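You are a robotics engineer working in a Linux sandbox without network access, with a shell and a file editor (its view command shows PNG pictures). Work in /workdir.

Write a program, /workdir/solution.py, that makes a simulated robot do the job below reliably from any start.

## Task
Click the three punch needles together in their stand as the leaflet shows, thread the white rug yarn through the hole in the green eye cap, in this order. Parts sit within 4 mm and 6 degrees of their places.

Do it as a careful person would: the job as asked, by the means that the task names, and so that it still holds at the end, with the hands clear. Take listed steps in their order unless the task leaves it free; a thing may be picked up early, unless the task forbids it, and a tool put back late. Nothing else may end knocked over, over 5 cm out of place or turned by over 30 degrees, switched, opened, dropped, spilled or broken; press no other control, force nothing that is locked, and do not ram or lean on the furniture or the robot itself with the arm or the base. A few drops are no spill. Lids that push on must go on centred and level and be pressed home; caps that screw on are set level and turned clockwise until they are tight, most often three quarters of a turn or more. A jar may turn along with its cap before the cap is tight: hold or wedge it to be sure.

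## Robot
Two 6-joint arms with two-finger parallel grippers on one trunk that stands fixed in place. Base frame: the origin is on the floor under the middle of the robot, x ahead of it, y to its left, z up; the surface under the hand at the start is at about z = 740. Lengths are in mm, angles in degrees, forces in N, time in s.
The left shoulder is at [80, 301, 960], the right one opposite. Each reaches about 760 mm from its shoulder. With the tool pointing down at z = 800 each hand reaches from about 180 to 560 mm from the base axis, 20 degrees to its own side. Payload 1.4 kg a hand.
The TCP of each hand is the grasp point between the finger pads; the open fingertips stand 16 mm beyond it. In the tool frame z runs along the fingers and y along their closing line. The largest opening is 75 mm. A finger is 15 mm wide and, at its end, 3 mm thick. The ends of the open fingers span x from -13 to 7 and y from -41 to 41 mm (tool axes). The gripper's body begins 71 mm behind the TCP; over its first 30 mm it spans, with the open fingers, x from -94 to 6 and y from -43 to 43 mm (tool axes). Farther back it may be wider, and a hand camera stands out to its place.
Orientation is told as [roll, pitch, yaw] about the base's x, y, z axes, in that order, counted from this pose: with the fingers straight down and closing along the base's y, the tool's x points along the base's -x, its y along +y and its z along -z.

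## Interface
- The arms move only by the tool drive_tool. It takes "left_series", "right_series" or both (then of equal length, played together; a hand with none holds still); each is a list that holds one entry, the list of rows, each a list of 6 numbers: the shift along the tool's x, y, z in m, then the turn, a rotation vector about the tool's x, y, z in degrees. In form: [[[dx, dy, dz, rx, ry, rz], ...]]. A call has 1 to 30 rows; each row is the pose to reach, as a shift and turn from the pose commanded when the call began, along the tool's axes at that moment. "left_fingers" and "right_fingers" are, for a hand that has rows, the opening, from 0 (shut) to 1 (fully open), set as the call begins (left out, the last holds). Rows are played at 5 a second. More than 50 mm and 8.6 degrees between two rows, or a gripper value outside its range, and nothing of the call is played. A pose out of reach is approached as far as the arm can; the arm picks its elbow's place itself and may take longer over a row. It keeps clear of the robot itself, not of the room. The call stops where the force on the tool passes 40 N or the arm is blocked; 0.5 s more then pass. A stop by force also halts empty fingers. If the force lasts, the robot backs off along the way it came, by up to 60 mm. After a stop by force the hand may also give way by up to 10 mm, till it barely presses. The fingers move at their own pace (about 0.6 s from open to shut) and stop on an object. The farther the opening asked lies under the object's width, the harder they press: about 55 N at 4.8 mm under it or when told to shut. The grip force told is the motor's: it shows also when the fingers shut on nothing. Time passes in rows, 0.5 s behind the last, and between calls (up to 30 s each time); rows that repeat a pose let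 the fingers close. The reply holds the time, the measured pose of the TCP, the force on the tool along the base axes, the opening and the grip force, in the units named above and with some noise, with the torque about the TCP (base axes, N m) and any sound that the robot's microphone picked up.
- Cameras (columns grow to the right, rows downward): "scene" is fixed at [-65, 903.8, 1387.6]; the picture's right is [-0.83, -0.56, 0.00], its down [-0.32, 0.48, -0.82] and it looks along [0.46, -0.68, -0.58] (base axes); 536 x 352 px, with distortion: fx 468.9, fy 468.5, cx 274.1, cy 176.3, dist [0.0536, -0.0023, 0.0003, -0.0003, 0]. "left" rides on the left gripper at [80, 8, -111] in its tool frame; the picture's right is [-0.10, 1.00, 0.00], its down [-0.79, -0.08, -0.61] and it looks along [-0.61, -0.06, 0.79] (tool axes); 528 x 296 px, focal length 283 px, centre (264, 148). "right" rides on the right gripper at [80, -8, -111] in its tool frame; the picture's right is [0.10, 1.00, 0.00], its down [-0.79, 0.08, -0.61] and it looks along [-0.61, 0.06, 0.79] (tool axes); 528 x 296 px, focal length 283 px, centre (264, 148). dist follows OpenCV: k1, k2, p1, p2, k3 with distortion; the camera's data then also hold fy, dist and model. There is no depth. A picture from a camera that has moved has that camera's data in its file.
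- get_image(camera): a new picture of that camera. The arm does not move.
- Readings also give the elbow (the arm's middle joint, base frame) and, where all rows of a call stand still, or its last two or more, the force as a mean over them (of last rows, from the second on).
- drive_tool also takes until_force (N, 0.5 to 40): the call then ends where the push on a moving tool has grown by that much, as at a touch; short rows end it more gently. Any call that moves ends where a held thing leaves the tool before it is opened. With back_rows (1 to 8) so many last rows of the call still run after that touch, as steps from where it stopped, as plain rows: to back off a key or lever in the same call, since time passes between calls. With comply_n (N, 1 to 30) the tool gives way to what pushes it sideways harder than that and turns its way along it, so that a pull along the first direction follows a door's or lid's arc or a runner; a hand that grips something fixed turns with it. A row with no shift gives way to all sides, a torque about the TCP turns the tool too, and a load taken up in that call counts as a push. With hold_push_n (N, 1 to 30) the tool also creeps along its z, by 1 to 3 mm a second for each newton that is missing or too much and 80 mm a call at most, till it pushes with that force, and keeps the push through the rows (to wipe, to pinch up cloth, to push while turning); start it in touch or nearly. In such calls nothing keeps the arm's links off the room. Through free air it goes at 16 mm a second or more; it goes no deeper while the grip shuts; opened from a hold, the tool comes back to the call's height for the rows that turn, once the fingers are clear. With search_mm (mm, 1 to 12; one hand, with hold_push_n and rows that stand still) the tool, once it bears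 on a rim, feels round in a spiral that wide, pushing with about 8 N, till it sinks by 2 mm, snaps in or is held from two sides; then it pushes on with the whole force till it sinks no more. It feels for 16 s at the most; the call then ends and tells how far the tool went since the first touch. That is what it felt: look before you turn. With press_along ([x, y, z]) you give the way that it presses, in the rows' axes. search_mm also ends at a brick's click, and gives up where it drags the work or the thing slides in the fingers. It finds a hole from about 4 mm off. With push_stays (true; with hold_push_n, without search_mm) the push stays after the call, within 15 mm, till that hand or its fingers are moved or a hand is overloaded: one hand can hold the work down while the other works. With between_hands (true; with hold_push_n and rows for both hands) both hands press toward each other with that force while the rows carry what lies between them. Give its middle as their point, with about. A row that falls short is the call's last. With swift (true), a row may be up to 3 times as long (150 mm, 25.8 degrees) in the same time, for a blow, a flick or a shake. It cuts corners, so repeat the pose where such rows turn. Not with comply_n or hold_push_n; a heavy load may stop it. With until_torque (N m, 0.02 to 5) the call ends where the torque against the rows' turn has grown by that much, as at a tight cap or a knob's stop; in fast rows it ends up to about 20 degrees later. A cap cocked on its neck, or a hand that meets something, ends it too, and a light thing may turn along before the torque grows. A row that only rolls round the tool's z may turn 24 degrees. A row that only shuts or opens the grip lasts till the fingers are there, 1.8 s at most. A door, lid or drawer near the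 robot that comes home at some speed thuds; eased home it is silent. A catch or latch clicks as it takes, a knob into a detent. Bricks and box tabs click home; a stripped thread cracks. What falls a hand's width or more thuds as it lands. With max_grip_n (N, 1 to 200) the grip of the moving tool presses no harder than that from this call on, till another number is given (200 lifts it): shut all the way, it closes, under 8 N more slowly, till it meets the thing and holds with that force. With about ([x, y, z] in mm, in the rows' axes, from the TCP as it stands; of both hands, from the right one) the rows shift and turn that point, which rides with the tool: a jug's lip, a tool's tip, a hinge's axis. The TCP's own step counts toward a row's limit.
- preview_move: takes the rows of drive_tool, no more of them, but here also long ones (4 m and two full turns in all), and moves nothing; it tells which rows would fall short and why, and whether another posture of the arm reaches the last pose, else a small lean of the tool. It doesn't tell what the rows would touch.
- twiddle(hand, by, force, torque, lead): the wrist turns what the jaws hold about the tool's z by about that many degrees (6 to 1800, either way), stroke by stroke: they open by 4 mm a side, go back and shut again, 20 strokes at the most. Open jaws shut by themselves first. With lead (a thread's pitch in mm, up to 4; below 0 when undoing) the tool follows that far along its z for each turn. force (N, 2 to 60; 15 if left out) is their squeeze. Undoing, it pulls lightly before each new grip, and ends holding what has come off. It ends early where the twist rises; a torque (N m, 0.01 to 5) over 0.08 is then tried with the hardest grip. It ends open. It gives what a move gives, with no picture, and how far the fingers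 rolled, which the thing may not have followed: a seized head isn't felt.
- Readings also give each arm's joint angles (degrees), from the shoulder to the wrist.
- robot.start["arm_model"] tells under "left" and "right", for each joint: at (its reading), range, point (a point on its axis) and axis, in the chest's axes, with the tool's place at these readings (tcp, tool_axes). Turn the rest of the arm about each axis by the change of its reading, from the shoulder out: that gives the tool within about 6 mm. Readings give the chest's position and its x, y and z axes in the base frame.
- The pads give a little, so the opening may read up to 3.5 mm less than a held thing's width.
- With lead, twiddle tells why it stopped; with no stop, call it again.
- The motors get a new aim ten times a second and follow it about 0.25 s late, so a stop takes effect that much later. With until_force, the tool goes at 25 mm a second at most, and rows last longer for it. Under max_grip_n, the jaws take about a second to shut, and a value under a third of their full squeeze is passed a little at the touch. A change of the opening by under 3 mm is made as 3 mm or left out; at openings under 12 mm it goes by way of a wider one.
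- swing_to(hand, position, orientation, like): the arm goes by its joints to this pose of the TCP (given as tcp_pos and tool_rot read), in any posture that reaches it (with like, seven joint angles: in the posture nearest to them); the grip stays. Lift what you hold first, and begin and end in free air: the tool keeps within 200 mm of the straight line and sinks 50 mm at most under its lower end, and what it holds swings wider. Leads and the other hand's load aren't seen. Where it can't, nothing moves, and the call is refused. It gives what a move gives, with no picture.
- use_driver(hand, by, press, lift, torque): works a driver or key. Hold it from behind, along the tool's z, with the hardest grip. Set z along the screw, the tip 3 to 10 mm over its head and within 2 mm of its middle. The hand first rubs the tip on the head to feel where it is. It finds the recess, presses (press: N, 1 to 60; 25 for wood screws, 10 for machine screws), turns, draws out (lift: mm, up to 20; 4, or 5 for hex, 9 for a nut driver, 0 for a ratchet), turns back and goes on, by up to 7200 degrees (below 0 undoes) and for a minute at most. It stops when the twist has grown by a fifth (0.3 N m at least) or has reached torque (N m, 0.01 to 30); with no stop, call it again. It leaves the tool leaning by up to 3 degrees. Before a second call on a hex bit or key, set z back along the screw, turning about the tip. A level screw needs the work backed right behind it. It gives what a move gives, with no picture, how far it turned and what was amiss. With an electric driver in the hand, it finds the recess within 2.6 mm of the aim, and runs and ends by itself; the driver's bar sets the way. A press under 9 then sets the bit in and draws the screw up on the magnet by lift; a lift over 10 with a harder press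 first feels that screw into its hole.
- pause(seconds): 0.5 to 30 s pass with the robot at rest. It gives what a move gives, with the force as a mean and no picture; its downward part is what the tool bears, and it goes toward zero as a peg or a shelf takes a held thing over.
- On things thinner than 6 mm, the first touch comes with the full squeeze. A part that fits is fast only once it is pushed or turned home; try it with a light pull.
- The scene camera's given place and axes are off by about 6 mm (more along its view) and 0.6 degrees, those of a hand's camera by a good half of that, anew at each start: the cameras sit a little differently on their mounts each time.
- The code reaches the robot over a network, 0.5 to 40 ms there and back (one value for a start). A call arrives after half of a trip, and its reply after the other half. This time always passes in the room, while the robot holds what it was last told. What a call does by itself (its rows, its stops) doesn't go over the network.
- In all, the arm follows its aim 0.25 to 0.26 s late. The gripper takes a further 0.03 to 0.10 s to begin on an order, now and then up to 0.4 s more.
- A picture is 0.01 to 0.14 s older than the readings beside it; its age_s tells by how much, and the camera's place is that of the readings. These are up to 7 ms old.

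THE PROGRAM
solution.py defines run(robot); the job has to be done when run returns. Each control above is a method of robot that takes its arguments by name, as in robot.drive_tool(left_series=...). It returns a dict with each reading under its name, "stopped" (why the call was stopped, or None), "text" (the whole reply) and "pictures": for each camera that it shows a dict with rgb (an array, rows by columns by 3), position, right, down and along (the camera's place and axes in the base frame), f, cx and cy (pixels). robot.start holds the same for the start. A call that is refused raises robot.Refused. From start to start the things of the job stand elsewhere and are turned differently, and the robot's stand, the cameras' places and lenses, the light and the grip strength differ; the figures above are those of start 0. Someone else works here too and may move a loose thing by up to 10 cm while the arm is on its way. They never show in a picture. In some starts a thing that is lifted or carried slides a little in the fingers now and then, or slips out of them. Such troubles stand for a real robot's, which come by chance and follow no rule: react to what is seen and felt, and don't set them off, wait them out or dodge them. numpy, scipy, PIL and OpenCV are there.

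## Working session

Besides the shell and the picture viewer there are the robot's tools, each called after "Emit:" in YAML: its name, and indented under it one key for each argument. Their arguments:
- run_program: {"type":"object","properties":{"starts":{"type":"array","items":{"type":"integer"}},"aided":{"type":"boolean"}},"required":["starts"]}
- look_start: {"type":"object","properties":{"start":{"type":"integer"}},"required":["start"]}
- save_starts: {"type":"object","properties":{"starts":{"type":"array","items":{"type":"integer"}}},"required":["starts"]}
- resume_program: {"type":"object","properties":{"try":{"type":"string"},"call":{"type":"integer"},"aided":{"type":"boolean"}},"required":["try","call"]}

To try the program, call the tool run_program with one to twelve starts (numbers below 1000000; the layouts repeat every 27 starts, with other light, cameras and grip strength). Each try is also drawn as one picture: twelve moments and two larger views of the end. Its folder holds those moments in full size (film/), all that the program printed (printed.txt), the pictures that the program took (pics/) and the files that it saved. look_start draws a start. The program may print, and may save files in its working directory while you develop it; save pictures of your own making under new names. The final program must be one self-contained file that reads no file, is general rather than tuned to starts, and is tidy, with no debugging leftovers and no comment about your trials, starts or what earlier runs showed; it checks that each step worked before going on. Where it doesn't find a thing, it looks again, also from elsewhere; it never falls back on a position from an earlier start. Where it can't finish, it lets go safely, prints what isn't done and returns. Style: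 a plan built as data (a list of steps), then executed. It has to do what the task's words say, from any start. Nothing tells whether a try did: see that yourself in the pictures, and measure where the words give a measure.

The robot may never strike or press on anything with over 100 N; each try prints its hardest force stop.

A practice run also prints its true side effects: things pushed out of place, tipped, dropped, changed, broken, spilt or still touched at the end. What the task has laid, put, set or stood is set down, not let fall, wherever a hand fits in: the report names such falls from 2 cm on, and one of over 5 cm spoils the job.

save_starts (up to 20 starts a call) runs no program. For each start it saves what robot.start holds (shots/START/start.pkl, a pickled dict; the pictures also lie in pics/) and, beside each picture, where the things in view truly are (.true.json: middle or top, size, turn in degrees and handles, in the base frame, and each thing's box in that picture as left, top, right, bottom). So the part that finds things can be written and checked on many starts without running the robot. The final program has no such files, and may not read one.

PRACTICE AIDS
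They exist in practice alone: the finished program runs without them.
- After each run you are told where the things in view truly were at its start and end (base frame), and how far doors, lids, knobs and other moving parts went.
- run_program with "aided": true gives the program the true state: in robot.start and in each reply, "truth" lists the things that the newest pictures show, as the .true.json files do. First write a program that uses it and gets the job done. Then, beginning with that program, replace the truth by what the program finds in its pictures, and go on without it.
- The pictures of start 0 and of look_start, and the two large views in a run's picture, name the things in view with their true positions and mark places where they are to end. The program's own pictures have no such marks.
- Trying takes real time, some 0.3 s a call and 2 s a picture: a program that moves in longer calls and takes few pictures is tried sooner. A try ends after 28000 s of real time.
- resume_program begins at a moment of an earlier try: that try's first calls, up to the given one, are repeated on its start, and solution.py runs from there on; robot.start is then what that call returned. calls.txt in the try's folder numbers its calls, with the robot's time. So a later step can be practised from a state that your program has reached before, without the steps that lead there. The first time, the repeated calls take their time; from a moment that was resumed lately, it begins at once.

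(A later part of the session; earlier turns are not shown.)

```bash
cd /workdir; cat src/pa*
```

```text
# ---------------------------------------------------------------- taking, seating and clicking a part

PRESS_FORCES = (5, 9, 12, 15, 17, 19, 21, 24, 27, 30, 30)
EASY_ENOUGH = 0.22
SLIDING = (3.5, 0.1, 3.5, 0.3, 9, 0)  # mm and degrees by which a part may shift in the fingers


def read_eye(cell, name, hands=HANDS):
    """Look at a cap from above and turn its frame along the hole of its eye."""
    target = carry(cell.place(name), EYE_CENTRE * UP)
    picture = cell.view(target, (0, 40), hands, lambda sights: 1 / (1 + (angle_between(sights, -UP) / 12) ** 2))
    if name not in picture.found or angle_between(target - pos(picture.place), -UP) > 45:
        return False
    cell.belief.roll(name, eye_roll(picture, cell.place(name), PARTS[name].colour))
    return True


def tally(pictures, name):
    """How many pictures have found a thing, and how many have missed it."""
    return sum(name in picture.found for picture in pictures), sum(name in picture.missed for picture in pictures)


def seen_in_place(cell, name):
    """Whether a part shows where it is believed to be, from any of a few sides."""
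    target, rate = carry(cell.place(name), cell.thing(name).middles().mean(0)), lambda sights: 1
    slants = (0, 45) if cell.parent(name) is None else (0, 30) if PARTS[name].kind == "point" else (48, 70)
    for _ in range(4):
        picture = cell.view(target, slants, rate=rate)
        if name in picture.found:
            return True
        rate = from_elsewhere(picture, target)
    return False


def check_place(cell, name):
    """Make sure by sight that a part is where it should be, and else give up its place."""
    if not seen_in_place(cell, name):
        cell.check_stand(2 if cell.parent(name) else math.inf)
        cell.forget(name)
        raise Trouble(f"the {name} is not where it should be")


def close_on(cell, name, grasp):
    """Come down round a part, looking at it on the way, and shut the fingers on it."""
    hand, arm, grip, hold = grasp.hand, cell.arms[grasp.hand], grasp.grip, hold_for(grasp.grip, grasp.pitch)

    def target(height):
        return raised(as_gripped(cell.place(name), grip, grasp.roll) @ inverse(hold), height)

    for checked in (False, True):
        cell.park(OTHER[hand])
        arm.set_fingers(grip.opening)
        cell.go(hand, arm.joints_for(target(HOVER)))
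        missed = name in cell.look(hand).missed
        if checked or not (cell.stand_misses if cell.parent(name) else missed):
            break
        check_place(cell, name)
    arm.slide(*[target(CLEAR)] * grip.spare, target(10))
    cell.look(hand)
    arm.slide(target(1), free=False)
    arm.settle(target(-1.5 * grip.spare), grip.pad, 1.0, give=3.5 + 1.5 * grip.spare)
    arm.grip = grip
    arm.set_fingers(0)
    arm.hold_still(2)
    if not max(grip.width - 3.5, 1) < arm.gap < grip.width + 1.5 + abs(grip.skew) / 3:
        arm.bumps.append(arm.tool)
        raise Trouble(f"the fingers did not shut on the {name}")


def let_go(cell, hand, opening):
    """Open a hand and lift it clear."""
    arm = cell.arms[hand]
    arm.set_fingers(opening)
    arm.slide(*from_above(arm.tool)[1:])


def check_hold(cell, name):
    """Make sure that a part is still in the fingers."""
    arm = cell.arms[cell.parent(name)]
    if arm.gap < arm.grip.width / 3:
        cell.forget(name)
        raise Trouble(f"the {name} slipped out of the fingers")
    cell.belief.loosen(name, (0.25, 0.02, 0.25, 0.05, 0.7, 0))


def pick(cell, name, grasp):
    arm = cell.arms[grasp.hand]
    close_on(cell, name, grasp)
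    hold = inverse(arm.tool) @ as_gripped(cell.place(name), grasp.grip, grasp.roll)
    hold = pose(about(1, math.degrees(math.atan2(hold[0, 2], hold[2, 2]))), pos(hold) * [1, 0, 1])
    cell.belief.put(name, hold, (1, 0.4, 1, 0.7, 3, 0.01), grasp.hand)
    cell.clicked.discard(name)
    arm.slide(shifted(arm.tool, HOVER * UP))
    check_hold(cell, name)
    cell.look(grasp.hand, new_hold=True)


def sink(arm, target, point, down_to):
    """Lower a point of the tool in short steps to a height over its target; gives the height that it got to."""
    for _ in range(14):
        height = -arm.miss(target(0), point)[2]
        if height < down_to or arm.force[2] > 7:
            break
        arm.creep(target(max(height - 2.5, down_to - 1.2)), point, rows=3)
    return height


def lay_down(cell, name, place):
    """Set a held part down on the table."""
    hand, part = cell.parent(name), PARTS[name]
    arm = cell.arms[hand]

    def target(height):
        return shifted(place @ inverse(cell.belief.relative(name)), height * UP)

    cell.go(hand, arm.joints_for(target(HOVER)))
    check_hold(cell, name)
    cell.look(hand)
    arm.slide(target(6))
    sink(arm, target, arm.grip.pad, 1.8)
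    cell.belief.put(name, *resting(part, place))
    let_go(cell, hand, arm.grip.opening)


def bring_watcher(cell, hand, spot, lowered):
    """Have the other hand's camera look at a spot from the side, clear of a hand on its way down; gives the cameras."""
    arm = cell.arms[hand]
    own = pos(arm.tool @ cell.belief.mounts[hand])
    keep_off = cell.arm_shapes(hand) + arm_shapes(hand, arm.joints_for(lowered), lowered, arm.grip.opening) + [Rod(own, spot, 0)]

    def rate(sights):
        return (0.3 + norm(np.cross(sights, unit(spot - own))) ** 2) * np.minimum(0.4 - sights[:, 2], 1)

    return [OTHER[hand], hand] if cell.bring_camera(spot, (35, 80), (OTHER[hand],), rate, keep_off) else [hand]


def seat(cell, name, grasp):
    """Lower a held part onto what it belongs on, watched by the other hand's camera, and let go of it."""
    hand, part, support = cell.parent(name), PARTS[name], support_of(name)
    arm, watcher, snaps = cell.arms[hand], OTHER[hand], cell.arms[hand].snaps
    scores = sum(seat_options(cell, hand, name, hold) * weight
                 for hold, weight in ((cell.belief.relative(name), 1), (hold_for(grasp.grip, grasp.pitch), 0.1)))
    scores = ndimage.uniform_filter1d(scores, 3, mode="wrap") * (scores > 0)
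    roll = ROLLS[np.argmax(scores * (ROLLS % 180 == grasp.roll % 180) if part.kind == "cap" else scores)]
    enter, aim, enough = {"point": (NEEDLE[part.colour], 7, 14), "handle": (10, 2.2, 3.7), "cap": (7, 2.2, 3.7)}[part.kind]

    def target(height):
        return shifted(rolled(seat_of(cell, name), roll) @ inverse(cell.belief.relative(name)), height * UP)

    def mouth():
        return carry(cell.belief.relative(name), [0, 0, part.stages[0, 0]])

    cell.go(hand, arm.joints_for(target(enter + 25)))
    for attempt in range(3):
        check_hold(cell, name)
        cell.look(hand)
        arm.slide(target(enter + 12))
        eyes = bring_watcher(cell, hand, carry(arm.tool, mouth()) - 6 * UP, target(0))
        pictures = [cell.look(eye) for eye in eyes]
        if attempt or not any(name in picture.found for picture in pictures[:1 if name in pictures[0].missed else 2]):
            cell.belief.loosen(name, SLIDING)
            if not any([name in cell.look(eye, new_hold=True).found for eye in eyes[::-1]]):
                raise Trouble(f"the {name} does not sit in the fingers as it did")
        cell.check_stand()
        for _ in range(2):
            arm.settle(target(enter + 4), mouth(), 0.8)
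            check_hold(cell, name)
            pictures += [cell.look(eye) for eye in eyes]
        found, missed = tally(pictures[-4:], name)
        if missed > 2 and not found:
            continue
        arm.settle(target(enter + 3), mouth(), 1.0)
        if part.kind == "point":
            arm.slide(target(enter - 7), free=False, pace=4)
            if -arm.miss(target(enter - 7), mouth())[2] < 4:
                arm.slide(target(8), free=False, pace=6)
        if sink(arm, target, mouth(), aim) < enough:
            break
        arm.slide(target(enter + 15))
    else:
        raise Trouble(f"the {name} does not go on")
    check_hold(cell, name)
    arm.set_fingers(GRIPS[part.kind].opening)
    cell.belief.put(name, seat_on_support(name), (0.5, 0.5, 0.1 if part.kind == "point" else 1, 0.8, 0.8, 0.01), support)
    cell.park(watcher)
    arm.slide(shifted(arm.tool, HOVER * UP))
    if arm.snaps > snaps:
        cell.clicked.add(name)


def make_handy(cell, name, colours):
    """Move a part to a better place while that is possible, if the needles of some colours would bar the way to it."""
    feet = [carry(cell.place("stand"), [*HOLES[colour], 0]) for colour in colours]
    needles = [Rod(foot, foot + 110 * UP, 14) for foot in feet]
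    for _ in range(2):
        if name not in cell.known():
            locate(cell, name)
        with cell.supposing(needles):
            later = best_score(pick_grasps(cell, name))
        grasps = pick_grasps(cell, name) if later < EASY_ENOUGH else []
        if not grasps or grasps[0].score < 1.5 * later:
            return
        locate(cell, name)
        grasps, table = pick_grasps(cell, name), seat_table(cell, name)
        with cell.supposing(needles):
            rated = relay_places(cell, name, table)
        if grasps and (relay := plan_relay(cell, name, grasps, rated))[0].score > later:
            pick(cell, name, relay[0])
            lay_down(cell, name, relay[1])


def found_on_seat(cell, name):
    """Whether a part sits where it belongs; one that was lost from sight near there is looked for again."""
    seat_spot = pos(seat_of(cell, name))
    if name not in cell.known() and norm(cell.last_seen.get(name, np.zeros(3)) - seat_spot) < 60:
        cell.belief.put(name, seat_on_support(name), (1.5, 1.5, 3, 3, 3, 0.01), support_of(name))
        if not seen_in_place(cell, name) or norm(pos(cell.place(name)) - pos(seat_of(cell, name))) > 5:
            cell.forget(name)
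    return cell.is_seated(name)


def check_support(cell, name):
    """Make sure that what a part belongs on is still in its place."""
    if support_of(name) in PARTS and not found_on_seat(cell, name):
        check_place(cell, support_of(name))


def shove(cell, way):
    """Come down behind a thing with shut fingers and push it along."""
    arm, back, end = cell.arms[way.hand], -RUN_UP * unit(way.push), shifted(way.tool, way.push)
    cell.park(OTHER[way.hand])
    arm.set_fingers(0)
    cell.go(way.hand, arm.joints_for(raised(shifted(way.tool, back), HOVER)))
    cell.look(way.hand)
    arm.slide(*from_above(shifted(way.tool, back))[1::-1])
    arm.slide(end, free=False, pace=4)
    for _ in range(3):
        arm.creep(end, FINGER_TIP.mean(0), LAX, 4)
    arm.slide(*from_above(shifted(end, back)))


def best_shove(cell, name, shape, gains):
    """Of some pushes, each with the ease of a grasp after it, the one that is best all in all; None if none is easy."""
    offers = [(plan_shove(cell, hand, name, shape, push), later) for push, later in gains for hand in HANDS]
    offers = [(both(2 * way.score, later), way) for way, later in offers if way.score > 0.05]
    return max(offers, key=lambda offer: offer[0], default=(0, None))[1]


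def block_pushes(cell):
    """Pushes that take the point block to a free place not far from where it stood, and its shape there."""
    block = cell.furniture["point block"][0]
    corners = np.array(list(itertools.product(np.linspace(-0.5, 0.5, 25), np.linspace(-0.5, 0.5, 7), [-0.3]))) * block.size
    for way in np.vstack([rot(block.place).T[:2], -rot(block.place).T[:2]]):
        length = min(SHOVE, SHOVE - (pos(block.place) - cell.block_home) @ way)
        moved = Box(shifted(block.place, length * way), block.size)
        spots = carry(moved.place, corners)
        if (length > 12 and norm(pos(moved.place) - cell.block_home) < SHOVE + 3
                and clearance(spots[block.distance(spots) > 4], 0, cell.shapes(["point block"])).min() > 0):
            yield length * way, moved


def shove_block(cell, name, present):
    """Push the point block a little aside, if that makes a part beside it much easier to take; tells whether it did."""
    block, gains = cell.furniture["point block"][0], []
    if present > 0.15 or block.distance(pos(cell.place(name))) > 140:
        return False
    for push, moved in block_pushes(cell):
        with cell.supposing([moved], "point block"):
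            gains.append((push, best_score(pick_grasps(cell, name))))
    if way := best_shove(cell, "point block", block, [gain for gain in gains if gain[1] > 2 * present]):
        moved = Box(shifted(block.place, way.push), block.size)
        cell.furniture["point block"] = [block, moved]
        shove(cell, way)
        cell.furniture["point block"] = [moved]
        find_block(cell)
    return bool(way)


def shove_part(cell, name, present):
    """Push a part that the fingers can hardly get round to where they can; tells whether it did."""
    if present > 0.02:
        return False
    balls, gains = part_balls(PARTS[name], cell.place(name)), []
    for push in SHOVE * heading(np.arange(0, 360, 30)):
        if clearance(balls[:, :3] + [[push / 2], [push]], balls[:, 3], cell.shapes([name])).min() > -3:
            gains.append((push, best_score(pick_grasps(cell, name, push)) + 0.01 * (push[0] < -SHOVE / 3)))
    gains = sorted((gain for gain in gains if gain[1] > 2 * present), key=lambda gain: -gain[1])
    if way := best_shove(cell, name, cell.shape(name), gains[:5]):
        shove(cell, way)
        cell.belief.put(name, *resting(PARTS[name], shifted(cell.place(name), way.push)))
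    return bool(way)


def get_at(cell, name):
    """Find a loose part and, if need be, make room round it; gives the grasps by which it can be taken."""
    for shoves_left in (2, 1, 0):
        locate(cell, name)
        if PARTS[name].kind == "cap":
            read_eye(cell, name)
        grasps, may_shove = pick_grasps(cell, name), shoves_left and pos(cell.place(name))[2] < TABLE + 30
        if not (may_shove and any(action(cell, name, best_score(grasps)) for action in (shove_block, shove_part))):
            break
    if not grasps:
        raise Trouble(f"no hand can get at the {name}")
    return grasps


def take_to_seat(cell, name):
    """Take a part, if need be by way of a better place on the table, and seat it."""
    for relays_left in (2, 1, 0):
        grasps, table = get_at(cell, name), seat_table(cell, name)
        grasp = best_direct(grasps, table)
        if grasp.score > EASY_ENOUGH or not relays_left:
            break
        carrier, place = plan_relay(cell, name, grasps, relay_places(cell, name, table))
        if carrier.score < 0.5 * min(grasps[0].score, EASY_ENOUGH):
            carrier, place = plan_relay(cell, name, grasps, relay_places(cell, name, table, 6000))
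        if carrier.score < 1.5 * grasp.score:
            break
        pick(cell, name, carrier)
        lay_down(cell, name, place)
    if grasp.score <= 0:
        raise Trouble(f"no hand can both take and seat the {name}")
    pick(cell, name, grasp)
    seat(cell, name, grasp)


def set_in_place(cell, name):
    if not found_on_seat(cell, name):
        take_to_seat(cell, name)
    check_place(cell, name)


def click(cell, name):
    """Press a part home until it is heard to snap in."""
    if name in cell.clicked:
        return
    grasp, grip = plan_press(cell, name), PRESS_GRIPS[PARTS[name].kind]
    arm = cell.arms[grasp.hand]
    close_on(cell, name, grasp)
    rest, goal, snaps = arm.aim.copy(), arm.tool, arm.snaps
    for force in PRESS_FORCES:
        arm.lean(force, goal, grip.pad)
        if arm.snaps > snaps:
            cell.clicked.add(name)
            break
    arm.send(np.linspace(arm.aim, rest, 6)[1:])
    let_go(cell, grasp.hand, grip.opening)
    cell.belief.put(name, seat_on_support(name), (0.2, 0.2, 0.2, 0.3, 0.3, 0.01), support_of(name))
    if name not in cell.clicked:
        check_place(cell, name)
        raise Trouble(f"the {name} did not click")


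def eye_error(cell, name):
    """By how many degrees a cap's eye is turned from standing across the stand, as the middle one of three looks."""
    errors = []
    for _ in range(5):
        if len(errors) < 3 and read_eye(cell, name):
            errors.append(bearing(rot(cell.place(name))[:, 0]) - bearing(rot(cell.place("stand"))[:, 0]))
    if not errors:
        check_place(cell, name)
        raise Trouble(f"the eye of the {name} cannot be made out")
    cell.belief.put(name, seat_on_support(name), (0.2, 0.2, 0.2, 0.3, 0.3, 0.01), support_of(name))
    return wrap(errors[0] + np.median(wrap(np.subtract(errors, errors[0]), 180)), 180)


def square_eye(cell, name):
    """Turn a needle by its cap until the eye stands as the leaflet shows it."""
    grip = PRESS_GRIPS["cap"]
    for allowed in (2.2, 2.2, 2.4, 2.6, 2.8, 3, 3.2, 3.5):
        error = eye_error(cell, name)
        if abs(error) < allowed:
            return
        grasp = plan_press(cell, name)
        arm = cell.arms[grasp.hand]
        close_on(cell, name, grasp)
        pivot = at(*carry(arm.tool, grip.pad))
        turns = np.linspace(0, -np.clip(error, -20, 20), 2 + int(min(abs(error), 20) / 5))[1:]
        for goal in rolled(pivot, turns) @ inverse(pivot) @ arm.tool:
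            arm.creep(goal, grip.pad, rows=4)
        let_go(cell, grasp.hand, grip.opening)
    raise Trouble(f"the eye of the {name} does not come square")
```

```bash
cd /workdir; for s in 176 183; do echo == $s; grep -n -A60 "click the green cap home" runs/044_start$s/log.txt | head -70 | cut -c1-200; done
```

```text
== 176
424:PRINT Could not click the green cap home: the left arm stopped short
425->recover [call 596]
426-  fingers l 39.2 -> 39.1 f [ 2.5 -1.   0.6]
427-checkpoint 0599 call 599
428->click green cap [call 599]
429-  >plan_press green cap [call 599]
430-   -> left p40 r320 s0.08
431-  >close_on green cap left p40 r320 s0.08 w24 o44 d20 k0.0 [call 599]
432-    fingers l 44 -> 44.2 f [1.3 0.8 0.5]
433-    look 156 l found 1 missed [] green cap: 38/40 moved 0.1 err [-0.1 -1.3  0.5] tilt 1/0 yaw 2 z 896
434-    look 157 l found 2 missed [] green cap: 39/40 moved 0.4 err [-0.4 -1.3  0.4] tilt 1/0 yaw 2 z 896
435-    fingers l 0 -> 23.2 f [ 2.1 -0.6  0. ]
436-  lean 5 f [ 1.7 -0.7  2.4] is [-0.1  0.1 -0.6 -0.  -0.1 -0. ] lead [-0.3  0.9 -0.2  0.3  0.7 -0.5] snaps 4
437-  lean 9 f [-2.2  0.7  4.5] is [-0.   0.  -0.6 -0.  -0.2 -0. ] lead [-0.2  2.3  0.4  0.8  1.  -0.6] snaps 4
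438-  lean 12 f [-1.4  0.7  8.6] is [-0.5  0.6 -1.6  0.1 -0.   0.1] lead [-0.3  3.9  1.3  3.7  1.2 -0.5] snaps 4
439-  lean 15 f [-2.1  0.3 12.3] is [-0.6  0.6 -1.7  0.2  0.1  0. ] lead [-0.3  5.3  2.6  5.7  1.6 -0.3] snaps 4
440-  lean 17 f [-1.2  0.5 17. ] is [-1.1  0.7 -3.   0.3  0.5  0. ] lead [-0.3  6.4  4.2  7.7  1.8 -0.2] snaps 4
441-  lean 19 f [-0.1  0.4 18.6] is [-1.4  0.3 -4.6  0.1  0.4 -0.1] lead [-0.3  7.1  4.5  9.3  2.1 -0.1] snaps 4
442-  lean 21 f [-2.2  0.4 19.8] is [ 4.2 -3.3  0.4 -0.9 -1.  -0.3] lead [0. 0. 0. 0. 0. 0.] snaps 4
443-  TROUBLE the left arm stopped short
444:PRINT Could not click the green cap home: the left arm stopped short
445->recover [call 614]
446-  fingers l 39.2 -> 39.3 f [ 2.4 -0.9  0.5]
447-checkpoint 0617 call 617
448->set_in_place blue cap [call 617]
449-  >get_at blue cap [call 617]
450-    >locate blue cap [call 617]
451-      >confirm_part blue cap [call 617]
452-        fingers l 75.0 -> 75.0 f [-3.8 -0.2  1. ]
453-        look 158 l found 3 missed [] blue cap: 32/40 moved 0.0 err [ 1.9  0.9 -0.3] tilt 0/0 yaw -21 z 753
454-        fingers l 75.0 -> 75.0 f [-0.1  0.2  0.1]
455-        look 159 l found 2 missed [] blue cap: 28/40 moved 0.0 err [ 1.8  0.9 -0.3] tilt 0/0 yaw -21 z 753
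456-        >note_parts blue cap [call 622]
457-    >read_eye blue cap [call 622]
458-      fingers l 75.0 -> 75.0 f [-0.9  0.4  1.6]
459-      look 160 l found 1 missed [] blue cap: 30/30 moved 0.6 err [ 1.6  0.9 -0.2] tilt 0/0 yaw -21 z 753
460-   direct left 30 0.0 0.96
461-  >pick blue cap left p30 r0 s0.96 w24 o44 d20 k0.0 [call 624]
462-    >close_on blue cap left p30 r0 s0.96 w24 o44 d20 k0.0 [call 624]
463-      fingers l 44 -> 43.9 f [-0.5 -0.2  1. ]
464-      look 161 l found 4 missed [] blue cap: 31/40 moved 0.3 err [ 1.3  1.1 -0.2] tilt 0/0 yaw -21 z 753
465-      look 162 l found 1 missed [] blue cap: 29/40 moved 0.1 err [ 1.3  1.  -0.2] tilt 0/0 yaw -21 z 753
466-      fingers l 0 -> 23.5 f [-0.5  0.4  1.4]
467-    look 163 l found 4 missed [] blue cap: 19/28 moved 0.4 err [ 1.1  1.4 -0.9] tilt 1/1 yaw -21 z 803
468-  >seat blue cap left p30 r0 s0.96 w24 o44 d20 k0.0 [call 635]
469-    look 164 l found 4 missed ['green cap'] blue cap: 24/29 moved 0.6 err [-0.5  0.1 -0.8] tilt 0/1 yaw 2 z 927
470-    fingers r 75.0 -> 75.0 f [-2.8 -1.2 -0.5]
471-    look 165 r found 4 missed ['blue cap'] blue cap: - moved 0.0 err [-1.2 -0.2  0.3] tilt 1/1 yaw 2 z 913
472-    look 166 l found 4 missed ['green handle'] blue cap: 24/28 moved 0.4 err [-0.8 -0.3  0.3] tilt 1/1 yaw 2 z 913
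473-    look 167 l found 4 missed ['green handle'] blue cap: 22/27 moved 0.8 err [-0.4 -0.5 -0.2] tilt 1/1 yaw 2 z 913
474-    look 168 r found 4 missed ['blue cap'] blue cap: - moved 0.1 err [-0.4 -0.5 -0.2] tilt 1/1 yaw 2 z 913
475-    look 169 r found 4 missed ['blue cap'] blue cap: - moved 0.0 err [-1.1 -1.6 -0.8] tilt 1/1 yaw 4 z 907
476-    look 170 l found 4 missed ['green handle'] blue cap: 23/29 moved 0.7 err [-0.6 -1.1 -0.7] tilt 1/1 yaw 4 z 907
477-    look 171 r found 4 missed [] blue cap: - moved 0.0 err [-0.7 -0.8 -0.4] tilt 0/1 yaw 2 z 907
478-    look 172 l found 4 missed ['green handle'] blue cap: 21/29 moved 0.4 err [-0.3 -0.6 -0.5] tilt 0/1 yaw 2 z 907
479-    fingers l 44 -> 44.4 f [-3.1  1.1  0.3]
480-  >check_place blue cap [call 662]
481-    fingers l 75.0 -> 75.0 f [ 5.7 -2.8  1. ]
482-    look 173 l found 4 missed ['green handle'] blue cap: 39/40 moved 0.7 err [-0.8 -0.1 -0.4] tilt 1/0 yaw 3 z 897
483-checkpoint 0665 call 665
484->click blue cap [call 665]
485-  >plan_press blue cap [call 665]
486-   -> left p30 r310 s0.18
487-  >close_on blue cap left p30 r310 s0.18 w24 o44 d20 k0.0 [call 665]
488-    fingers l 44 -> 43.9 f [ 1.6 -0.1 -0.4]
489-    look 174 l found 3 missed ['red cap'] blue cap: 36/40 moved 0.1 err [-0.8 -0.1 -0.4] tilt 1/0 yaw 3 z 897
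490-    look 175 l found 5 missed [] blue cap: 38/40 moved 0.2 err [-0.7 -0.  -0.5] tilt 1/0 yaw 3 z 897
491-    fingers l 0 -> 23.2 f [ 4.1 -1.2 -0.5]
492-  lean 5 f [-2.2  0.6  0.5] is [ 4.4 -1.2  2.2 -0.2 -1.1 -0.3] lead [-0.3  0.7 -0.2 -0.4 -0.2 -0.2] snaps 4
493-  lean 9 f [-1.5  0.3  3.7] is [ 0.5 -0.  -0.9  0.1  0.  -0.3] lead [-0.3  2.   0.6  1.8 -0.  -0. ] snaps 4
== 183
502:PRINT Could not click the green cap home: the right arm stopped short
503->recover [call 715]
504-  fingers r 39.4 -> 39.4 f [ 0.  -0.1 -0.1]
505-checkpoint 0718 call 718
506->click green cap [call 718]
507-  >plan_press green cap [call 718]
508-   -> left p40 r70 s0.10
509-  >close_on green cap left p40 r70 s0.10 w24 o44 d20 k0.0 [call 718]
510-    fingers l 44 -> 44.0 f [-0.3 -0.2 -0.1]
511-    look 190 l found 1 missed [] green cap: 36/40 moved 0.1 err [-0.9  0.3  0.5] tilt 1/0 yaw 94 z 896
512-    look 191 l found 3 missed [] green cap: 39/40 moved 0.2 err [-1.   0.2  0.2] tilt 1/0 yaw 94 z 896
513-    fingers l 0 -> 23.5 f [-0.9  0.7 -0.3]
514-  lean 5 f [ 2.4 -1.9  2.4] is [-0.6  0.6 -0.4  0.2  0.2  0. ] lead [0.3 0.2 0.5 2.  0.4 0. ] snaps 4
515-  lean 9 f [-1.8  1.5  4.5] is [-0.6  0.7 -0.9  0.2  0.1 -0. ] lead [ 0.4  1.4  1.   1.6 -0.1  0.3] snaps 4
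516-  lean 12 f [-0.6  0.7  8.4] is [-0.7  0.9 -2.4  0.4  0.3 -0.1] lead [ 0.3  2.7  2.5  4.2 -0.2  0.3] snaps 4
517-  lean 15 f [ 0.   0.1 13.7] is [-1.4  1.5 -4.4  0.4  0.2 -0.1] lead [ 0.3  4.3  3.1  6.6 -0.4  0.3] snaps 4
518-  lean 17 f [ 0.2 -0.4 15.8] is [-1.1  1.3 -4.9  0.3  0.1 -0.1] lead [ 0.3  5.2  3.7  7.6 -0.7  0.4] snaps 4
519-  lean 19 f [-2.2  1.5 16.7] is [-1.   1.3 -5.1  0.3  0.1 -0.1] lead [ 0.3  6.   4.2  8.2 -1.1  0.6] snaps 4
520-  lean 21 f [-2.2  1.8 19.5] is [ 3.8 -0.9 -1.3 -0.3 -1.2  0.1] lead [0. 0. 0. 0. 0. 0.] snaps 4
521-  TROUBLE the left arm stopped short
522:PRINT Could not click the green cap home: the left arm stopped short
523->recover [call 737]
524-  fingers l 39.5 -> 39.5 f [-0.1  0.2 -0.1]
525-checkpoint 0740 call 740
526->set_in_place red cap [call 740]
527-  >get_at red cap [call 740]
528-    >locate red cap [call 740]
529-      >confirm_part red cap [call 740]
530-        fingers l 75.0 -> 75.0 f [-2.  -0.4  1.3]
531-        look 192 l found 1 missed [] red cap: 35/40 moved 0.0 err [ 1.   1.  -0.2] tilt 0/0 yaw -127 z 753
532-        fingers l 75.0 -> 75.0 f [-3.6  1.  -0.1]
533-        look 193 l found 1 missed [] red cap: 33/40 moved 0.0 err [ 1.   1.  -0.2] tilt 0/0 yaw -127 z 753
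534-        >note_parts red cap [call 745]
535-    >read_eye red cap [call 745]
536-      fingers l 75.0 -> 75.0 f [ 3.4 -0.3 -0.9]
537-      look 194 l found 1 missed [] red cap: 30/30 moved 0.3 err [ 0.9  0.6 -0.2] tilt 0/0 yaw -127 z 753
538-   direct left 20 70.0 1.02
539-  >pick red cap left p20 r70 s1.02 w24 o44 d20 k0.0 [call 747]
540-    >close_on red cap left p20 r70 s1.02 w24 o44 d20 k0.0 [call 747]
541-      fingers l 44 -> 44.0 f [ 1.5  0.  -1.1]
542-      look 195 l found 2 missed [] red cap: 37/40 moved 0.1 err [ 0.9  0.7 -0.2] tilt 0/0 yaw -127 z 753
543-      look 196 l found 1 missed [] red cap: 37/40 moved 0.0 err [ 0.9  0.7 -0.2] tilt 0/0 yaw -127 z 753
544-      fingers l 0 -> 23.4 f [-0.5 -0.1  1.2]
545-    look 197 l found 1 missed [] red cap: 23/24 moved 0.8 err [ 1.3  0.8 -0.9] tilt 3/0 yaw -127 z 804
546-  >seat red cap left p20 r70 s1.02 w24 o44 d20 k0.0 [call 758]
547-    look 198 l found 7 missed [] red cap: 19/24 moved 0.8 err [0.  0.5 0.5] tilt 0/3 yaw -88 z 929
548-    fingers r 75.0 -> 75.0 f [ 0.2 -0.4  1.2]
549-    look 199 r found 7 missed [] red cap: 12/18 moved 0.5 err [-0.1 -0.9  0.2] tilt 1/3 yaw -88 z 915
550-    look 200 l found 7 missed [] red cap: 19/24 moved 1.1 err [-0.6 -0.  -0.4] tilt 1/3 yaw -88 z 915
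551-    look 201 r found 7 missed [] red cap: 13/16 moved 0.1 err [ 0.6 -0.1 -0.4] tilt 2/4 yaw -87 z 907
552-    look 202 l found 7 missed [] red cap: 19/24 moved 0.5 err [0.5 0.2 0.1] tilt 2/4 yaw -87 z 907
553-    look 203 r found 7 missed [] red cap: 13/17 moved 0.3 err [-0.   0.6 -0.7] tilt 2/3 yaw -88 z 908
554-    look 204 l found 7 missed [] red cap: 19/24 moved 0.5 err [-0.3  0.8 -0.3] tilt 2/3 yaw -88 z 908
555-    fingers l 44 -> 44.5 f [ 1.2 -0.6  1.5]
556-  >check_place red cap [call 785]
557-    fingers l 75.0 -> 75.0 f [ 1.9 -0.7  1.3]
558-    look 205 l found 7 missed [] red cap: 36/40 moved 0.6 err [ 0.5  0.1 -0.3] tilt 1/0 yaw -88 z 897
559-checkpoint 0788 call 788
560->click red cap [call 788]
561-  >plan_press red cap [call 788]
562-   -> left p20 r60 s0.20
563-  >close_on red cap left p20 r60 s0.20 w24 o44 d20 k0.0 [call 788]
564-    fingers l 44 -> 44.0 f [-4.7 -0.1 -0.7]
565-    look 206 l found 6 missed [] red cap: 39/40 moved 0.3 err [ 0.6 -0.  -0.5] tilt 1/0 yaw -88 z 897
566-    look 207 l found 7 missed [] red cap: 35/40 moved 0.1 err [ 0.8 -0.1 -0.6] tilt 2/0 yaw -88 z 897
567-    fingers l 0 -> 23.5 f [ 2.6 -1.2 -0.4]
568-  lean 5 f [ 1.9 -0.6  0.7] is [ 4.4 -1.4  0.3 -0.4 -1.1  0. ] lead [-0.3 -0.1  0.1 -0.2  0.3  0.2] snaps 4
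569-  lean 9 f [-1.6  0.5  2.1] is [ 6.  -2.   0.6 -0.5 -1.5  0. ] lead [-0.3  1.3 -0.   0.2  0.3  0.1] snaps 4
570-  lean 12 f [-2.2  0.3  6.6] is [ 0.7 -0.2 -1.1 -0.  -0.1  0. ] lead [-0.2  2.8  0.4  1.5  0.3  0.2] snaps 4
571-  lean 15 f [-0.2  0.1  9.9] is [-0.9  0.4 -1.5  0.1  0.4  0.1] lead [-0.3  3.9  1.7  2.9 -0.   0.2] snaps 4
```

```bash
cd /workdir; cat src/p6* src/p7*
```

```text
# ---------------------------------------------------------------- moving an arm

DEAD_BAND = np.array([0.25, 0.85, 0.48, 0.46, 0.39, 0.39])  # degrees by which friction holds a joint off its aim
PLAY = np.array([0.19, 0.06, 0.02, 0.04, 0.08, 0.08])  # degrees of slack behind the motor
SCATTER = np.array([0.12, 0.2, 0.15, 0.18, 0.12, 0.12])  # degrees by which a short step of a joint misses
STRICT, LAX = np.array([1, 1, 0.6, 0.7, 0.7, 0.5]), np.array([1, 1, 1, 0.18, 0.18, 0.18])  # weights on shift and turn
STIFFNESS = np.radians([75.0, 75, 75, 15, 11, 11])  # N m for each degree
GENTLY = (0, 0.12, 0.3, 0.5, 0.7, 0.88, 1, 1)  # the shares of a short run at its rows
FULL_GAP = 75.0


class Trouble(Exception):
    """A step did not work out."""


class Arm:
    """Drives one arm along true paths, making up for the friction and slack of its joints."""

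    def __init__(self, robot, hand, belief):
        self.robot, self.hand, self.belief = robot, hand, belief
        self.slack, self.snaps, self.bumps, self.grip = np.zeros(6), 0, [], None
        self.read(robot.start)
        self.aim = self.motor.copy()
        self.opening = self.gap

    def read(self, reply):
        def reading(name):
            return reply[f"{self.hand}_{name}"]

        self.told = pose(told_rotation(reading("tool_rot")), reading("tcp_pos"))
        self.motor = np.delete(reading("joint angles"), 2)
        self.sharpen(self.told)
        self.gap = reading("finger_gap")
        self.force = np.array(reply.get(f"{self.hand}_mean force") or reading("ft_force"))
        self.torque = np.array(reading("ft_torque"))
        self.text = reply["text"]
        self.snaps += "snap" in str(reply.get("heard"))

    def sharpen(self, told):
        """A told pose gives the joint angles more finely than their own readings."""
        exact = solve_joints(self.hand, told)
        if np.all(np.abs(exact - self.motor) < 0.6):
            self.motor = exact

    @property
    def q(self):
        return self.motor - self.slack

    @property
    def tool(self):
        return self.belief.tool(self.hand, self.q)

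    def joints_for(self, T, near=None):
        """Joint angles that put the true tool at poses T; NaN where there are none."""
        q = np.broadcast_to(self.q if near is None else near, T.shape[:-2] + (6,))
        for _ in range(4):
            found = solve_joints(self.hand, T @ inverse(self.belief.tool(self.hand, q)) @ forward(self.hand, q))
            q = np.where(np.isnan(found), q, found)
        return found

    def send(self, aims, **options):
        """Play joint aims as rows, with more between those that lie too far apart."""
        aims = np.vstack([self.aim, aims])
        steps = offset_of(forward(self.hand, aims[:-1]), forward(self.hand, aims[1:]))
        counts = 1 + np.maximum(norm(steps[:, :3]) / 44, norm(steps[:, 3:]) / 7.6).astype(int)
        aims = np.vstack([np.linspace(a, b, count + 1)[1:] for a, b, count in zip(aims, aims[1:], counts)])
        for rows in np.split(aims, range(30, len(aims), 30)):
            before = self.motor
            moves = offset_of(forward(self.hand, self.aim), forward(self.hand, rows)) * [1e-3, 1e-3, 1e-3, 1, 1, 1]
            reply = self.robot.drive_tool(**{f"{self.hand}_series": [moves.tolist()]}, **options)
            self.read(reply)
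            self.slack = np.clip(self.slack + self.motor - before, -PLAY, PLAY)
            self.belief.travel(self.hand, np.abs(self.motor - before).sum())
            self.aim = rows[-1].copy()
            if reply["stopped"] or "out of reach" in self.text:
                self.aim = self.motor.copy()
                self.bumps.append(self.tool)
                raise Trouble(f"the {self.hand} arm stopped short")

    def follow(self, path, free=True, **options):
        """Take the joints through a path, a row for each of its points; free says that it ends in free air."""
        for begin in range(0, len(path), 29):
            lead = np.clip(self.aim - self.q, -DEAD_BAND - PLAY, DEAD_BAND + PLAY)
            turning, run, aims = self.q, np.zeros(6), []
            for q in path[begin:begin + 29]:
                step = np.where(np.abs(q - turning) > 0.03, q - turning, 0)
                lead = np.where(step != 0, np.sign(step) * (DEAD_BAND + PLAY), lead)
                run = np.where(step * run < 0, step, run + step)
                turning = turning + step
                aims.append(turning + lead)
            self.send(np.array(aims + aims[-1:]), **options)
            self.slack = np.where(np.abs(run) > 0.6, np.sign(run) * PLAY, self.slack)
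            if begin + 29 >= len(path):
                self.come_to_rest()
            if free and norm(self.force) < 8:
                off = self.motor + (np.abs(run) > 0.6) * np.sign(run) * DEAD_BAND - self.aim
                usual = np.where(np.abs(run) > 0.6, 0.3, DEAD_BAND + 0.3)
                self.aim += off - np.clip(off, -usual, usual)

    def paced(self, path, pace):
        """Rows along a finely divided joint path, easing in and out; pace is the longest step in mm."""
        tools = forward(self.hand, path)
        steps = offset_of(tools[:-1], tools[1:])
        effort = np.max([norm(steps[:, :3]) / pace, norm(steps[:, 3:]) / min(5.8, 0.4 * pace),
                         np.abs(np.diff(path, axis=0)).max(-1) / 8], 0)
        done = np.concatenate([[0], np.cumsum(effort + 1e-9)])
        count = int(done[-1] + 1.5) + 1
        speed = np.minimum(1, np.minimum(np.arange(count) + 0.8, np.arange(count)[::-1] + 0.8) / 2)
        marks = np.cumsum(speed) / speed.sum() * done[-1]
        return np.column_stack([np.interp(marks, done, angles) for angles in path.T])

    def swing(self, stations, pace=32.0):
        """Go by the joints through the given postures."""
        rows, last = [], self.q
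        for q in stations:
            rows.append(self.paced(np.linspace(last, q, 24), pace))
            last = q
        self.follow(np.vstack(rows))

    def line(self, begin, end, fractions):
        """Joint angles along a straight line between true poses."""
        path = self.joints_for(blend(begin, end, np.array(fractions)))
        if np.isnan(path).any() or joint_room(path[1:]).min() < -1.5:
            raise Trouble(f"the {self.hand} arm cannot reach along that line")
        return path

    def slide(self, *goals, pace=12.0, **options):
        """Take the tool along straight lines through true poses."""
        rows, last = [], self.tool
        for goal in goals:
            rows.append(self.paced(self.line(last, goal, np.linspace(0, 1, 16)), pace))
            last = goal
        self.follow(np.vstack(rows), **options)

    def miss(self, goal, point):
        """The shift of a point of the tool and the turn, in base axes, that are still missing to a true pose."""
        return np.concatenate([carry(goal, point) - carry(self.tool, point), turn_of(rot(goal) @ rot(self.tool).T)])

    def rates(self, point):
        """Shift of a point of the tool (mm) and turn (degrees) in base axes for a degree of each joint."""
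        J = jacobian(self.hand, self.q)
        lever = spin(rot(self.tool), point)
        return np.vstack([np.radians(1000 * J[:3] + np.cross(J[3:].T, lever).T), J[3:]])

    def creep(self, goal, point=(0, 0, 0), weights=STRICT, rows=1):
        """One short step toward a true pose, by as few joints as will do, since each one that moves adds scatter."""
        J, miss = self.rates(point) * weights[:, None], self.miss(goal, point) * weights
        used = np.array(list(itertools.product((0, 1), repeat=6)))
        steps = np.linalg.pinv(J * used[:, None]) @ miss * used
        step = steps[np.argmin(norm(steps @ J.T - miss) ** 2 + used @ (SCATTER * norm(J.T)) ** 2)]
        way, lead = np.sign(step), self.aim - self.motor
        lead = np.where(way * lead > 0.6 * DEAD_BAND, lead, way * DEAD_BAND)
        taut = np.where(step != 0, self.q + way * PLAY + lead, self.aim)
        if step.any():
            self.send(np.linspace(taut + step, taut, rows)[::-1])

    def settle(self, goal, point=(0, 0, 0), within=0.6, weights=STRICT, give=0.0):
        """Creep on until a point of the tool is where a true pose has it; each try is content with a little less.

        Where the tool bears on something, the pose rises by up to give.
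        """
        for allowed in within + 0.07 * np.arange(16):
            if norm(self.miss(goal, point) * weights * [1, 1, 1, 0.6, 0.6, 0.6]) < allowed:
                break
            if give > 0 and self.force[2] > 3 and norm(self.force) > 6:
                goal, give = shifted(goal, 1.2 * UP), give - 1.2
            self.creep(goal, point, weights)
            if norm(self.force) > 12 and norm(self.miss(goal, point)[:3]) > 2.5:
                self.bumps.append(self.tool)
                raise Trouble(f"something is in the way of the {self.hand} hand")

    def run_up(self, goal, point, shift, within=0.9):
        """Come to a true pose by a shift, with every joint taut.

        The same run errs the same way, so it is corrected and made again until a point of the tool ends where it should.
        """
        first, last = self.line(shifted(goal, -shift), goal, (0, 1))
        way = np.where(last < first, -1, 1)
        first, lead = last - way * np.maximum(np.abs(last - first), 0.3), way * (DEAD_BAND + PLAY)
        for _ in range(4):
            self.follow(np.linspace(self.q, first, 4)[1:], free=False)
            self.send(lead + first + np.outer(GENTLY, last - first))
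            self.come_to_rest()
            if norm(self.miss(goal, point)[:3]) < within:
                break
            lead += 0.9 * (last - self.q)

    def run_on(self, shift):
        """Go on from such a run by a shift, with the joints as taut as they are."""
        self.send(self.aim + self.line(self.tool, shifted(self.tool, shift), GENTLY[1:]) - self.q)

    def lean(self, force, goal, point):
        """One step toward pressing straight down with a force at a point of the tool, which keeps the goal's attitude."""
        J = self.rates(point)
        torque = np.degrees(J[:3].T @ np.clip(self.force - force * UP, -5, 5)) / 1000
        upright = np.linalg.solve(J, self.miss(goal, point) * [0.3, 0.3, 0, 0.5, 0.5, 0.5])
        aims = np.linspace(self.aim, self.aim + 0.7 * torque / STIFFNESS + upright, 4)
        self.send(aims[[1, 2, 3, 3, 3, 3]])

    def hold_still(self, rows=3, **options):
        self.send(np.tile(self.aim, (rows, 1)), **options)

    def come_to_rest(self):
        """A stretched arm goes on swaying after a move."""
        for _ in range(4 if self.q[2] < 48 else 0):
            before = self.motor
            self.hold_still(2)
            if np.abs(self.motor - before).max() < 0.4:
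                break

    def set_fingers(self, opening):
        if opening != self.opening or abs(self.gap - opening) > 3:
            self.opening = opening
            self.hold_still(1, **{f"{self.hand}_fingers": float(np.clip(opening / FULL_GAP, 0, 1))})
# ---------------------------------------------------------------- the work place: arms, cameras and what is known

PARK = np.array([-55.0, -10, 110, 70, 90, 0])
UNSURVEYED = [Box(at(700, 200, TABLE), np.array([1100, 1600, 170])),
              Box(pose(about(1, -54), [740, 200, 873]), np.array([440, 800, 60])),
              Box(at(900, 200, 880), np.array([300, 800, 280]))]


class Cell:
    def __init__(self, robot):
        self.robot = robot
        first = {name: Picture(data, name) for name, data in robot.start["pictures"].items()}
        self.belief = Belief(first["scene"].told, {})
        self.arms = {hand: Arm(robot, hand, self.belief) for hand in HANDS}
        self.told_mounts = {hand: inverse(self.arms[hand].told) @ first[hand].told for hand in HANDS}
        self.belief.mounts.update(self.told_mounts)
        self.gains = {hand: white_balance(first[hand].rgb) for hand in HANDS}
        self.furniture = {"unsurveyed": UNSURVEYED}
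        self.last_seen, self.span, self.border, self.stand_misses = {}, None, 0.0, 0
        self.clicked, self.block_home = set(), None
        self.yarn = self.yarn_map = None  # its line on the table from the free end on, and all that has been seen of it
        self.yarn_fold = None  # where it was last let go: what looks like an end there is a fold
        self.yarn_hand = self.pinch = self.held = None  # who holds it, how, and the shape of the end before the fingers
        self.threaded = None  # the direction in which it passes through the eye
        self.rng = np.random.default_rng(0)

    @property
    def postures(self):
        return {hand: arm.q for hand, arm in self.arms.items()}

    def known(self):
        return [name for name in THINGS if name in self.belief.frames]

    def place(self, name):
        return self.belief.place(name, self.postures)

    def parent(self, name):
        return self.belief.frames[name][0]

    def held_by(self, hand):
        return [name for name in self.known() if self.parent(name) == hand]

    def is_empty(self, hand):
        return not self.held_by(hand) and self.yarn_hand != hand

    def is_seated(self, name):
        return name in self.known() and self.parent(name) in THINGS

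    def borne_by(self, name):
        return [other for other in self.known() if self.parent(other) == name]

    def forget(self, name):
        """Give up a part's place, and the places of those on it."""
        for other in self.borne_by(name):
            self.forget(other)
        self.last_seen[name] = pos(self.place(name))
        del self.belief.frames[name]

    def thing(self, name):
        """A thing with those of its features that the parts put together leave in sight."""
        thing = THINGS[name]
        if name == "stand":
            filled = [PARTS[point].colour for point in self.borne_by(name)]
            return replace(thing, drums=[drum for drum in thing.drums if not drum.bare or drum.colour not in filled])
        if self.parent(name) == "stand":
            stub = [Drum(thing.colour, 7, 17, 3, slants=(0, 36), bare=True)]
            return replace(thing, drums=[] if self.borne_by(name) else stub)
        return thing

    def shape(self, name):
        return THINGS[name].shape(self.place(name))

    def shapes(self, skip=()):
        """The things and the furniture, as obstacles."""
        things = [self.shape(name) for name in self.known() if name not in skip]
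        return things + [shape for name, shapes in self.furniture.items() if name not in skip for shape in shapes]

    @contextmanager
    def supposing(self, shapes, name="supposed"):
        """For a while, count some more shapes as obstacles, or others for a piece of furniture."""
        real, self.furniture = self.furniture, {**self.furniture, name: shapes}
        try:
            yield
        finally:
            self.furniture = real

    def boxes(self):
        return [self.shape("stand"), *self.furniture["point block"], *self.furniture["skein"]]

    def screens(self):
        """The furniture that can hide a part from a camera."""
        return self.furniture.get("point block", []) + self.furniture.get("leaflet", [])[:1]

    def arm_shapes(self, hand):
        arm = self.arms[hand]
        return arm_shapes(hand, arm.q, arm.tool, arm.gap)

    def parked_shapes(self, hand):
        return arm_shapes(hand, PARK, self.belief.tool(hand, PARK), FULL_GAP)

    def obstacles(self, hand):
        return self.shapes(self.held_by(hand)) + self.arm_shapes(OTHER[hand])

    def hand_balls(self, hand):
        """The gripper and what it holds."""
        balls = [gripper_balls(hand, self.arms[hand].gap)]
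        balls += [part_balls(THINGS[name], self.belief.relative(name)) for name in self.held_by(hand)]
        return np.vstack(balls)

    def arm_balls(self, hand, q, balls):
        """Centres and radii of the balls of a hand and its arm."""
        links, radii = link_balls(hand, q)
        return np.concatenate([carry(self.belief.tool(hand, q), balls[:, :3]), links], -2), np.append(balls[:, 3], radii)

    def rooms(self, hand, q, obstacles, balls, reach):
        """How far each ball of the hand and the arm stays from the table, the trunk and the obstacles."""
        points, radii = self.arm_balls(hand, q, balls)
        rooms = np.minimum(clearance(points, radii, obstacles, reach), points[..., 2] - radii - TABLE)
        rooms[..., -1] = np.minimum(rooms[..., -1], 2 * body_room(hand, q, balls) - 20)
        return rooms

    def room(self, hand, q, obstacles, balls=None, reach=40.0):
        return self.rooms(hand, q, obstacles, self.hand_balls(hand) if balls is None else balls, reach).min(-1)

    def route(self, hand, goal, margin=22.0):
        """Postures that lead an arm to goal by straight joint moves, or None."""
        arm, obstacles, balls = self.arms[hand], self.obstacles(hand), self.hand_balls(hand)
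        ends = np.array([arm.q, goal])
        tight = self.room(hand, ends, obstacles, balls)

        def free(a, b):
            way = np.linspace(a, b, 4 + int(np.abs(a - b) @ [0.5, 0.5, 0.4, 0.25, 0.2, 0.1]))
            gone = np.abs(way[:, None] - ends) @ [1, 1, 0.8, 0.5, 0.4, 0.2]
            needed = np.minimum(margin, (np.minimum(0.8 * tight, tight) - 0.5 + 0.7 * gone).min(-1))
            return np.all(self.room(hand, way, obstacles, balls, margin + 1) >= needed)

        if free(*ends):
            return [goal]
        tools = self.belief.tool(hand, ends)
        lifts = self.rng.uniform([-120, -60, 30], [30, 60, 220], (30, 1, 3))
        mixed = ends[0] + self.rng.uniform(-0.1, 1.1, (120, 6)) * (ends[1] - ends[0])
        extra = np.vstack([arm.joints_for(shifted(tools, lifts)).reshape(-1, 6),
                           mixed + self.rng.normal([0, -20, 0, 5, 0, 0], [8, 18, 20, 20, 12, 10], (120, 6))])
        extra = extra[joint_room(extra) > 2]
        nodes = np.vstack([ends, extra[self.room(hand, extra, obstacles, balls, margin + 6) > margin + 5]])
        costs, checked = norm((nodes[:, None] - nodes) * [1, 1, 1, 0.7, 0.6, 0.4]) + 8, set()
        for _ in range(150):
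            previous = dijkstra(costs, indices=0, return_predecessors=True)[1]
            if previous[1] < 0:
                break
            chain = [1]
            while chain[0] != 0:
                chain.insert(0, previous[chain[0]])
            for a, b in zip(chain, chain[1:]):
                if (a, b) not in checked and not free(nodes[a], nodes[b]):
                    costs[a, b] = costs[b, a] = 0
                    break
                checked.add((a, b))
            else:
                return list(nodes[chain[1:]])
        return None

    def go(self, hand, goal, pace=32.0):
        """Take an arm to a posture round everything that is known."""
        if not joint_room(goal) > -1.5:
            raise Trouble(f"the {hand} arm cannot reach there")
        if not self.get_to(hand, goal, pace):
            raise Trouble(f"no free way for the {hand} arm")

    def get_to(self, hand, goal, pace=32.0):
        """The same, but tells whether there was a way."""
        if np.abs(goal - self.arms[hand].q).max() < 0.5:
            return True
        if stations := self.route(hand, goal) or self.route(hand, goal, 10.0):
            self.arms[hand].swing(stations, pace)
        return bool(stations)

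    def park(self, hand):
        if np.abs(self.arms[hand].q - PARK).max() > 3:
            self.go(hand, PARK)

    def snap(self, hand):
        picture = Picture(self.robot.get_image(camera=hand)["pictures"][hand], hand)
        self.arms[hand].sharpen(picture.told @ inverse(self.told_mounts[hand]))
        picture.rgb *= self.gains[hand]
        picture.gap, picture.postures = self.arms[hand].gap, self.postures
        self.situate(picture)
        return picture

    def situate(self, picture):
        picture.place = self.belief.camera(picture)
        picture.screens = gripper_screens(self.belief.mounts[picture.camera], picture.gap)

    def viewpoints(self, hand, targets, distances, slants, count, obstacles, balls=None, margin=25.0):
        """Random free postures in which a hand's camera has a target in the clear upper middle of its view."""
        draw = self.rng.uniform
        slant = np.radians(draw(*slants, count))[:, None]
        ways = heading(draw(0, 360, count)) * np.sin(slant) - UP * np.cos(slant)
        aims = np.atleast_2d(targets)[self.rng.integers(len(np.atleast_2d(targets)), size=count)]
        cameras = pose(frame_along(ways) @ about(2, draw(0, 360, count)) @ about(0, -14),
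                       aims - ways * np.exp(draw(*np.log(distances), count))[:, None])
        tools = cameras @ inverse(self.belief.mounts[hand])
        q = self.arms[hand].joints_for(tools[joint_room(solve_joints(hand, tools)) > 0][:4000])
        q = q[joint_room(q) > 6]
        q = q[self.room(hand, q, obstacles, balls, margin + 1) > margin]
        return q, self.belief.tool(hand, q) @ self.belief.mounts[hand]

    def check_stand(self, misses=2):
        if self.stand_misses >= misses:
            raise Trouble("the stand is not where it was")

    def bring_camera(self, target, slants, hands, rate, keep_off=()):
        """Bring the camera of an empty hand close to a spot, with a free line of sight; gives that hand, or None.

        rate weighs the lines of sight. With both hands to choose from, the other one is parked.
        """
        offers = []
        for hand in hands:
            obstacles = self.shapes() + self.parked_shapes(OTHER[hand]) if len(hands) > 1 else self.obstacles(hand)
            balls = np.vstack([gripper_balls(hand, gap) for gap in (0, FULL_GAP)])
            q, cameras = self.viewpoints(hand, target, (130, 430), slants, 30000, obstacles, balls, 20.0)
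            apart = clearance(*self.arm_balls(hand, q, balls), keep_off, 43).min(-1) > 42
            q, cameras = q[apart], cameras[apart]
            sights, distances = unit(target - pos(cameras)), norm(target - pos(cameras))
            lines = target - sights[:, None] * np.geomspace(35, 170, 12)[:, None]
            scores = np.clip(clearance(lines, 0, obstacles, 15).min(-1) / 12, 0.01, 1) * rate(sights) / distances
            scores *= np.minimum(joint_room(q) / 14, 1) / (1 + norm(q - self.arms[hand].q) / 500)
            offers += [(scores[k], hand, q[k]) for k in np.argsort(-scores)[:4]]
        for _, hand, q in sorted(offers, key=lambda offer: -offer[0]):
            if len(hands) > 1:
                self.park(OTHER[hand])
            if self.get_to(hand, q):
                self.arms[hand].set_fingers(FULL_GAP)
                return hand
        return None

    def view(self, target, slants, hands=HANDS, rate=lambda sights: 1, keep_off=()):
        """Look at a spot from close by."""
        for angles in (slants, (0, 80)):
            if hand := self.bring_camera(target, angles, hands, rate, keep_off):
                return self.look(hand)
        raise Trouble("no camera can be brought near")

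    def sight(self, picture, name, doubt, shapes, tipped=0):
        """Look for a thing's outline in a picture near where it is believed to be."""
        thing, guess = self.thing(name), self.belief.place(name, picture.postures) @ nudge([0, 0, 0, 0, tipped, 0])
        blur = 2.5 * math.sqrt(np.trace(doubt[:3, :3]) / 2) * picture.f[0] / norm(picture.local(pos(guess)))
        if blur > 6:
            guess = rough_fit(picture, guess, thing.drums, min(1.2 * blur, 24))
        width = np.clip(2 + blur, 3, 6)
        floor = np.diag(np.square([0.7, 0.7, 0.7, 0.7, 0.7, 0.7]))
        place, (edges,) = fit_outline(lambda place, span: [thing.trace(picture, place, span, shapes)], guess,
                                      np.linalg.inv(3 * doubt + floor), (width, max(width / 2, 2.5), 2))
        return Sighting(edges, place)

    def sightings(self, picture, names=None):
        """What a picture confirms of the known things, and which it should show but does not."""
        known = self.known()
        places = {name: self.belief.place(name, picture.postures) for name in known}
        names = [name for name in names or known if self.thing(name).drums
                 and picture.shows(carry(places[name], THINGS[name].middles()), -15).any()
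                 and norm(picture.local(pos(places[name]))) < 650]
        found, missed, other_hand = {}, [], OTHER[picture.camera]
        fixed = self.screens() + arm_shapes(
            other_hand, picture.postures[other_hand], self.belief.place(other_hand, picture.postures), self.arms[other_hand].gap)
        for name, doubt in self.belief.doubts(picture, names).items():
            shapes = [THINGS[other].shape(places[other]) for other in known if other != name]
            tips = (0, -14, 14) if self.parent(name) in HANDS and doubt[4, 4] > 36 else (0,)
            sighting = max((self.sight(picture, name, doubt, shapes + fixed, tipped) for tipped in tips),
                           key=lambda seen: 3 * seen.hits - seen.looked)
            r = sighting.residuals(inverse(picture.place) @ places[name])
            surprise = r @ np.linalg.solve(sighting.root @ doubt @ sighting.root.T + np.eye(6), r)
            if sighting.hits >= max(10, 0.45 * sighting.looked) and surprise < 40:
                found[name] = sighting
            elif sighting.looked >= 20:
                missed.append(name)
        return found, missed

    def on_stand(self, names):
        return [name for name in names if name == "stand" or self.is_seated(name)]

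    def follow_stand(self, picture):
        """Allow for a small shift of the stand, if a picture then shows much more of it and of what it bears."""
        firm = self.belief.cov.copy()
        self.belief.loosen("stand", (3.5, 3.5, 0, 0, 0, 2))
        found, missed = self.sightings(picture)
        if len(self.on_stand(found)) >= len(self.on_stand(picture.found)) + 2 > 2 * len(self.on_stand(missed)):
            picture.found, picture.missed = found, missed
        else:
            self.belief.cov = firm

    def look(self, hand, new_hold=False):
        """Take a picture and learn from it; it keeps the names of what it found and missed.

        What the hand itself holds always looks the same to it, so that counts only once for each hold.
        """
        picture = self.snap(hand)
        self.study(picture, new_hold)
        return picture

    def study(self, picture, new_hold):
        picture.found, picture.missed = self.sightings(picture)
        if len(self.on_stand(picture.missed)) >= max(2, len(self.on_stand(picture.found))):
            self.follow_stand(picture)
        if news := {name: seen for name, seen in picture.found.items() if new_hold or self.parent(name) != picture.camera}:
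            self.belief.absorb([(picture, news)], rounds=3)
        if self.on_stand(picture.found):
            self.stand_misses = 0
        elif "stand" in picture.missed:
            self.stand_misses += 1
```

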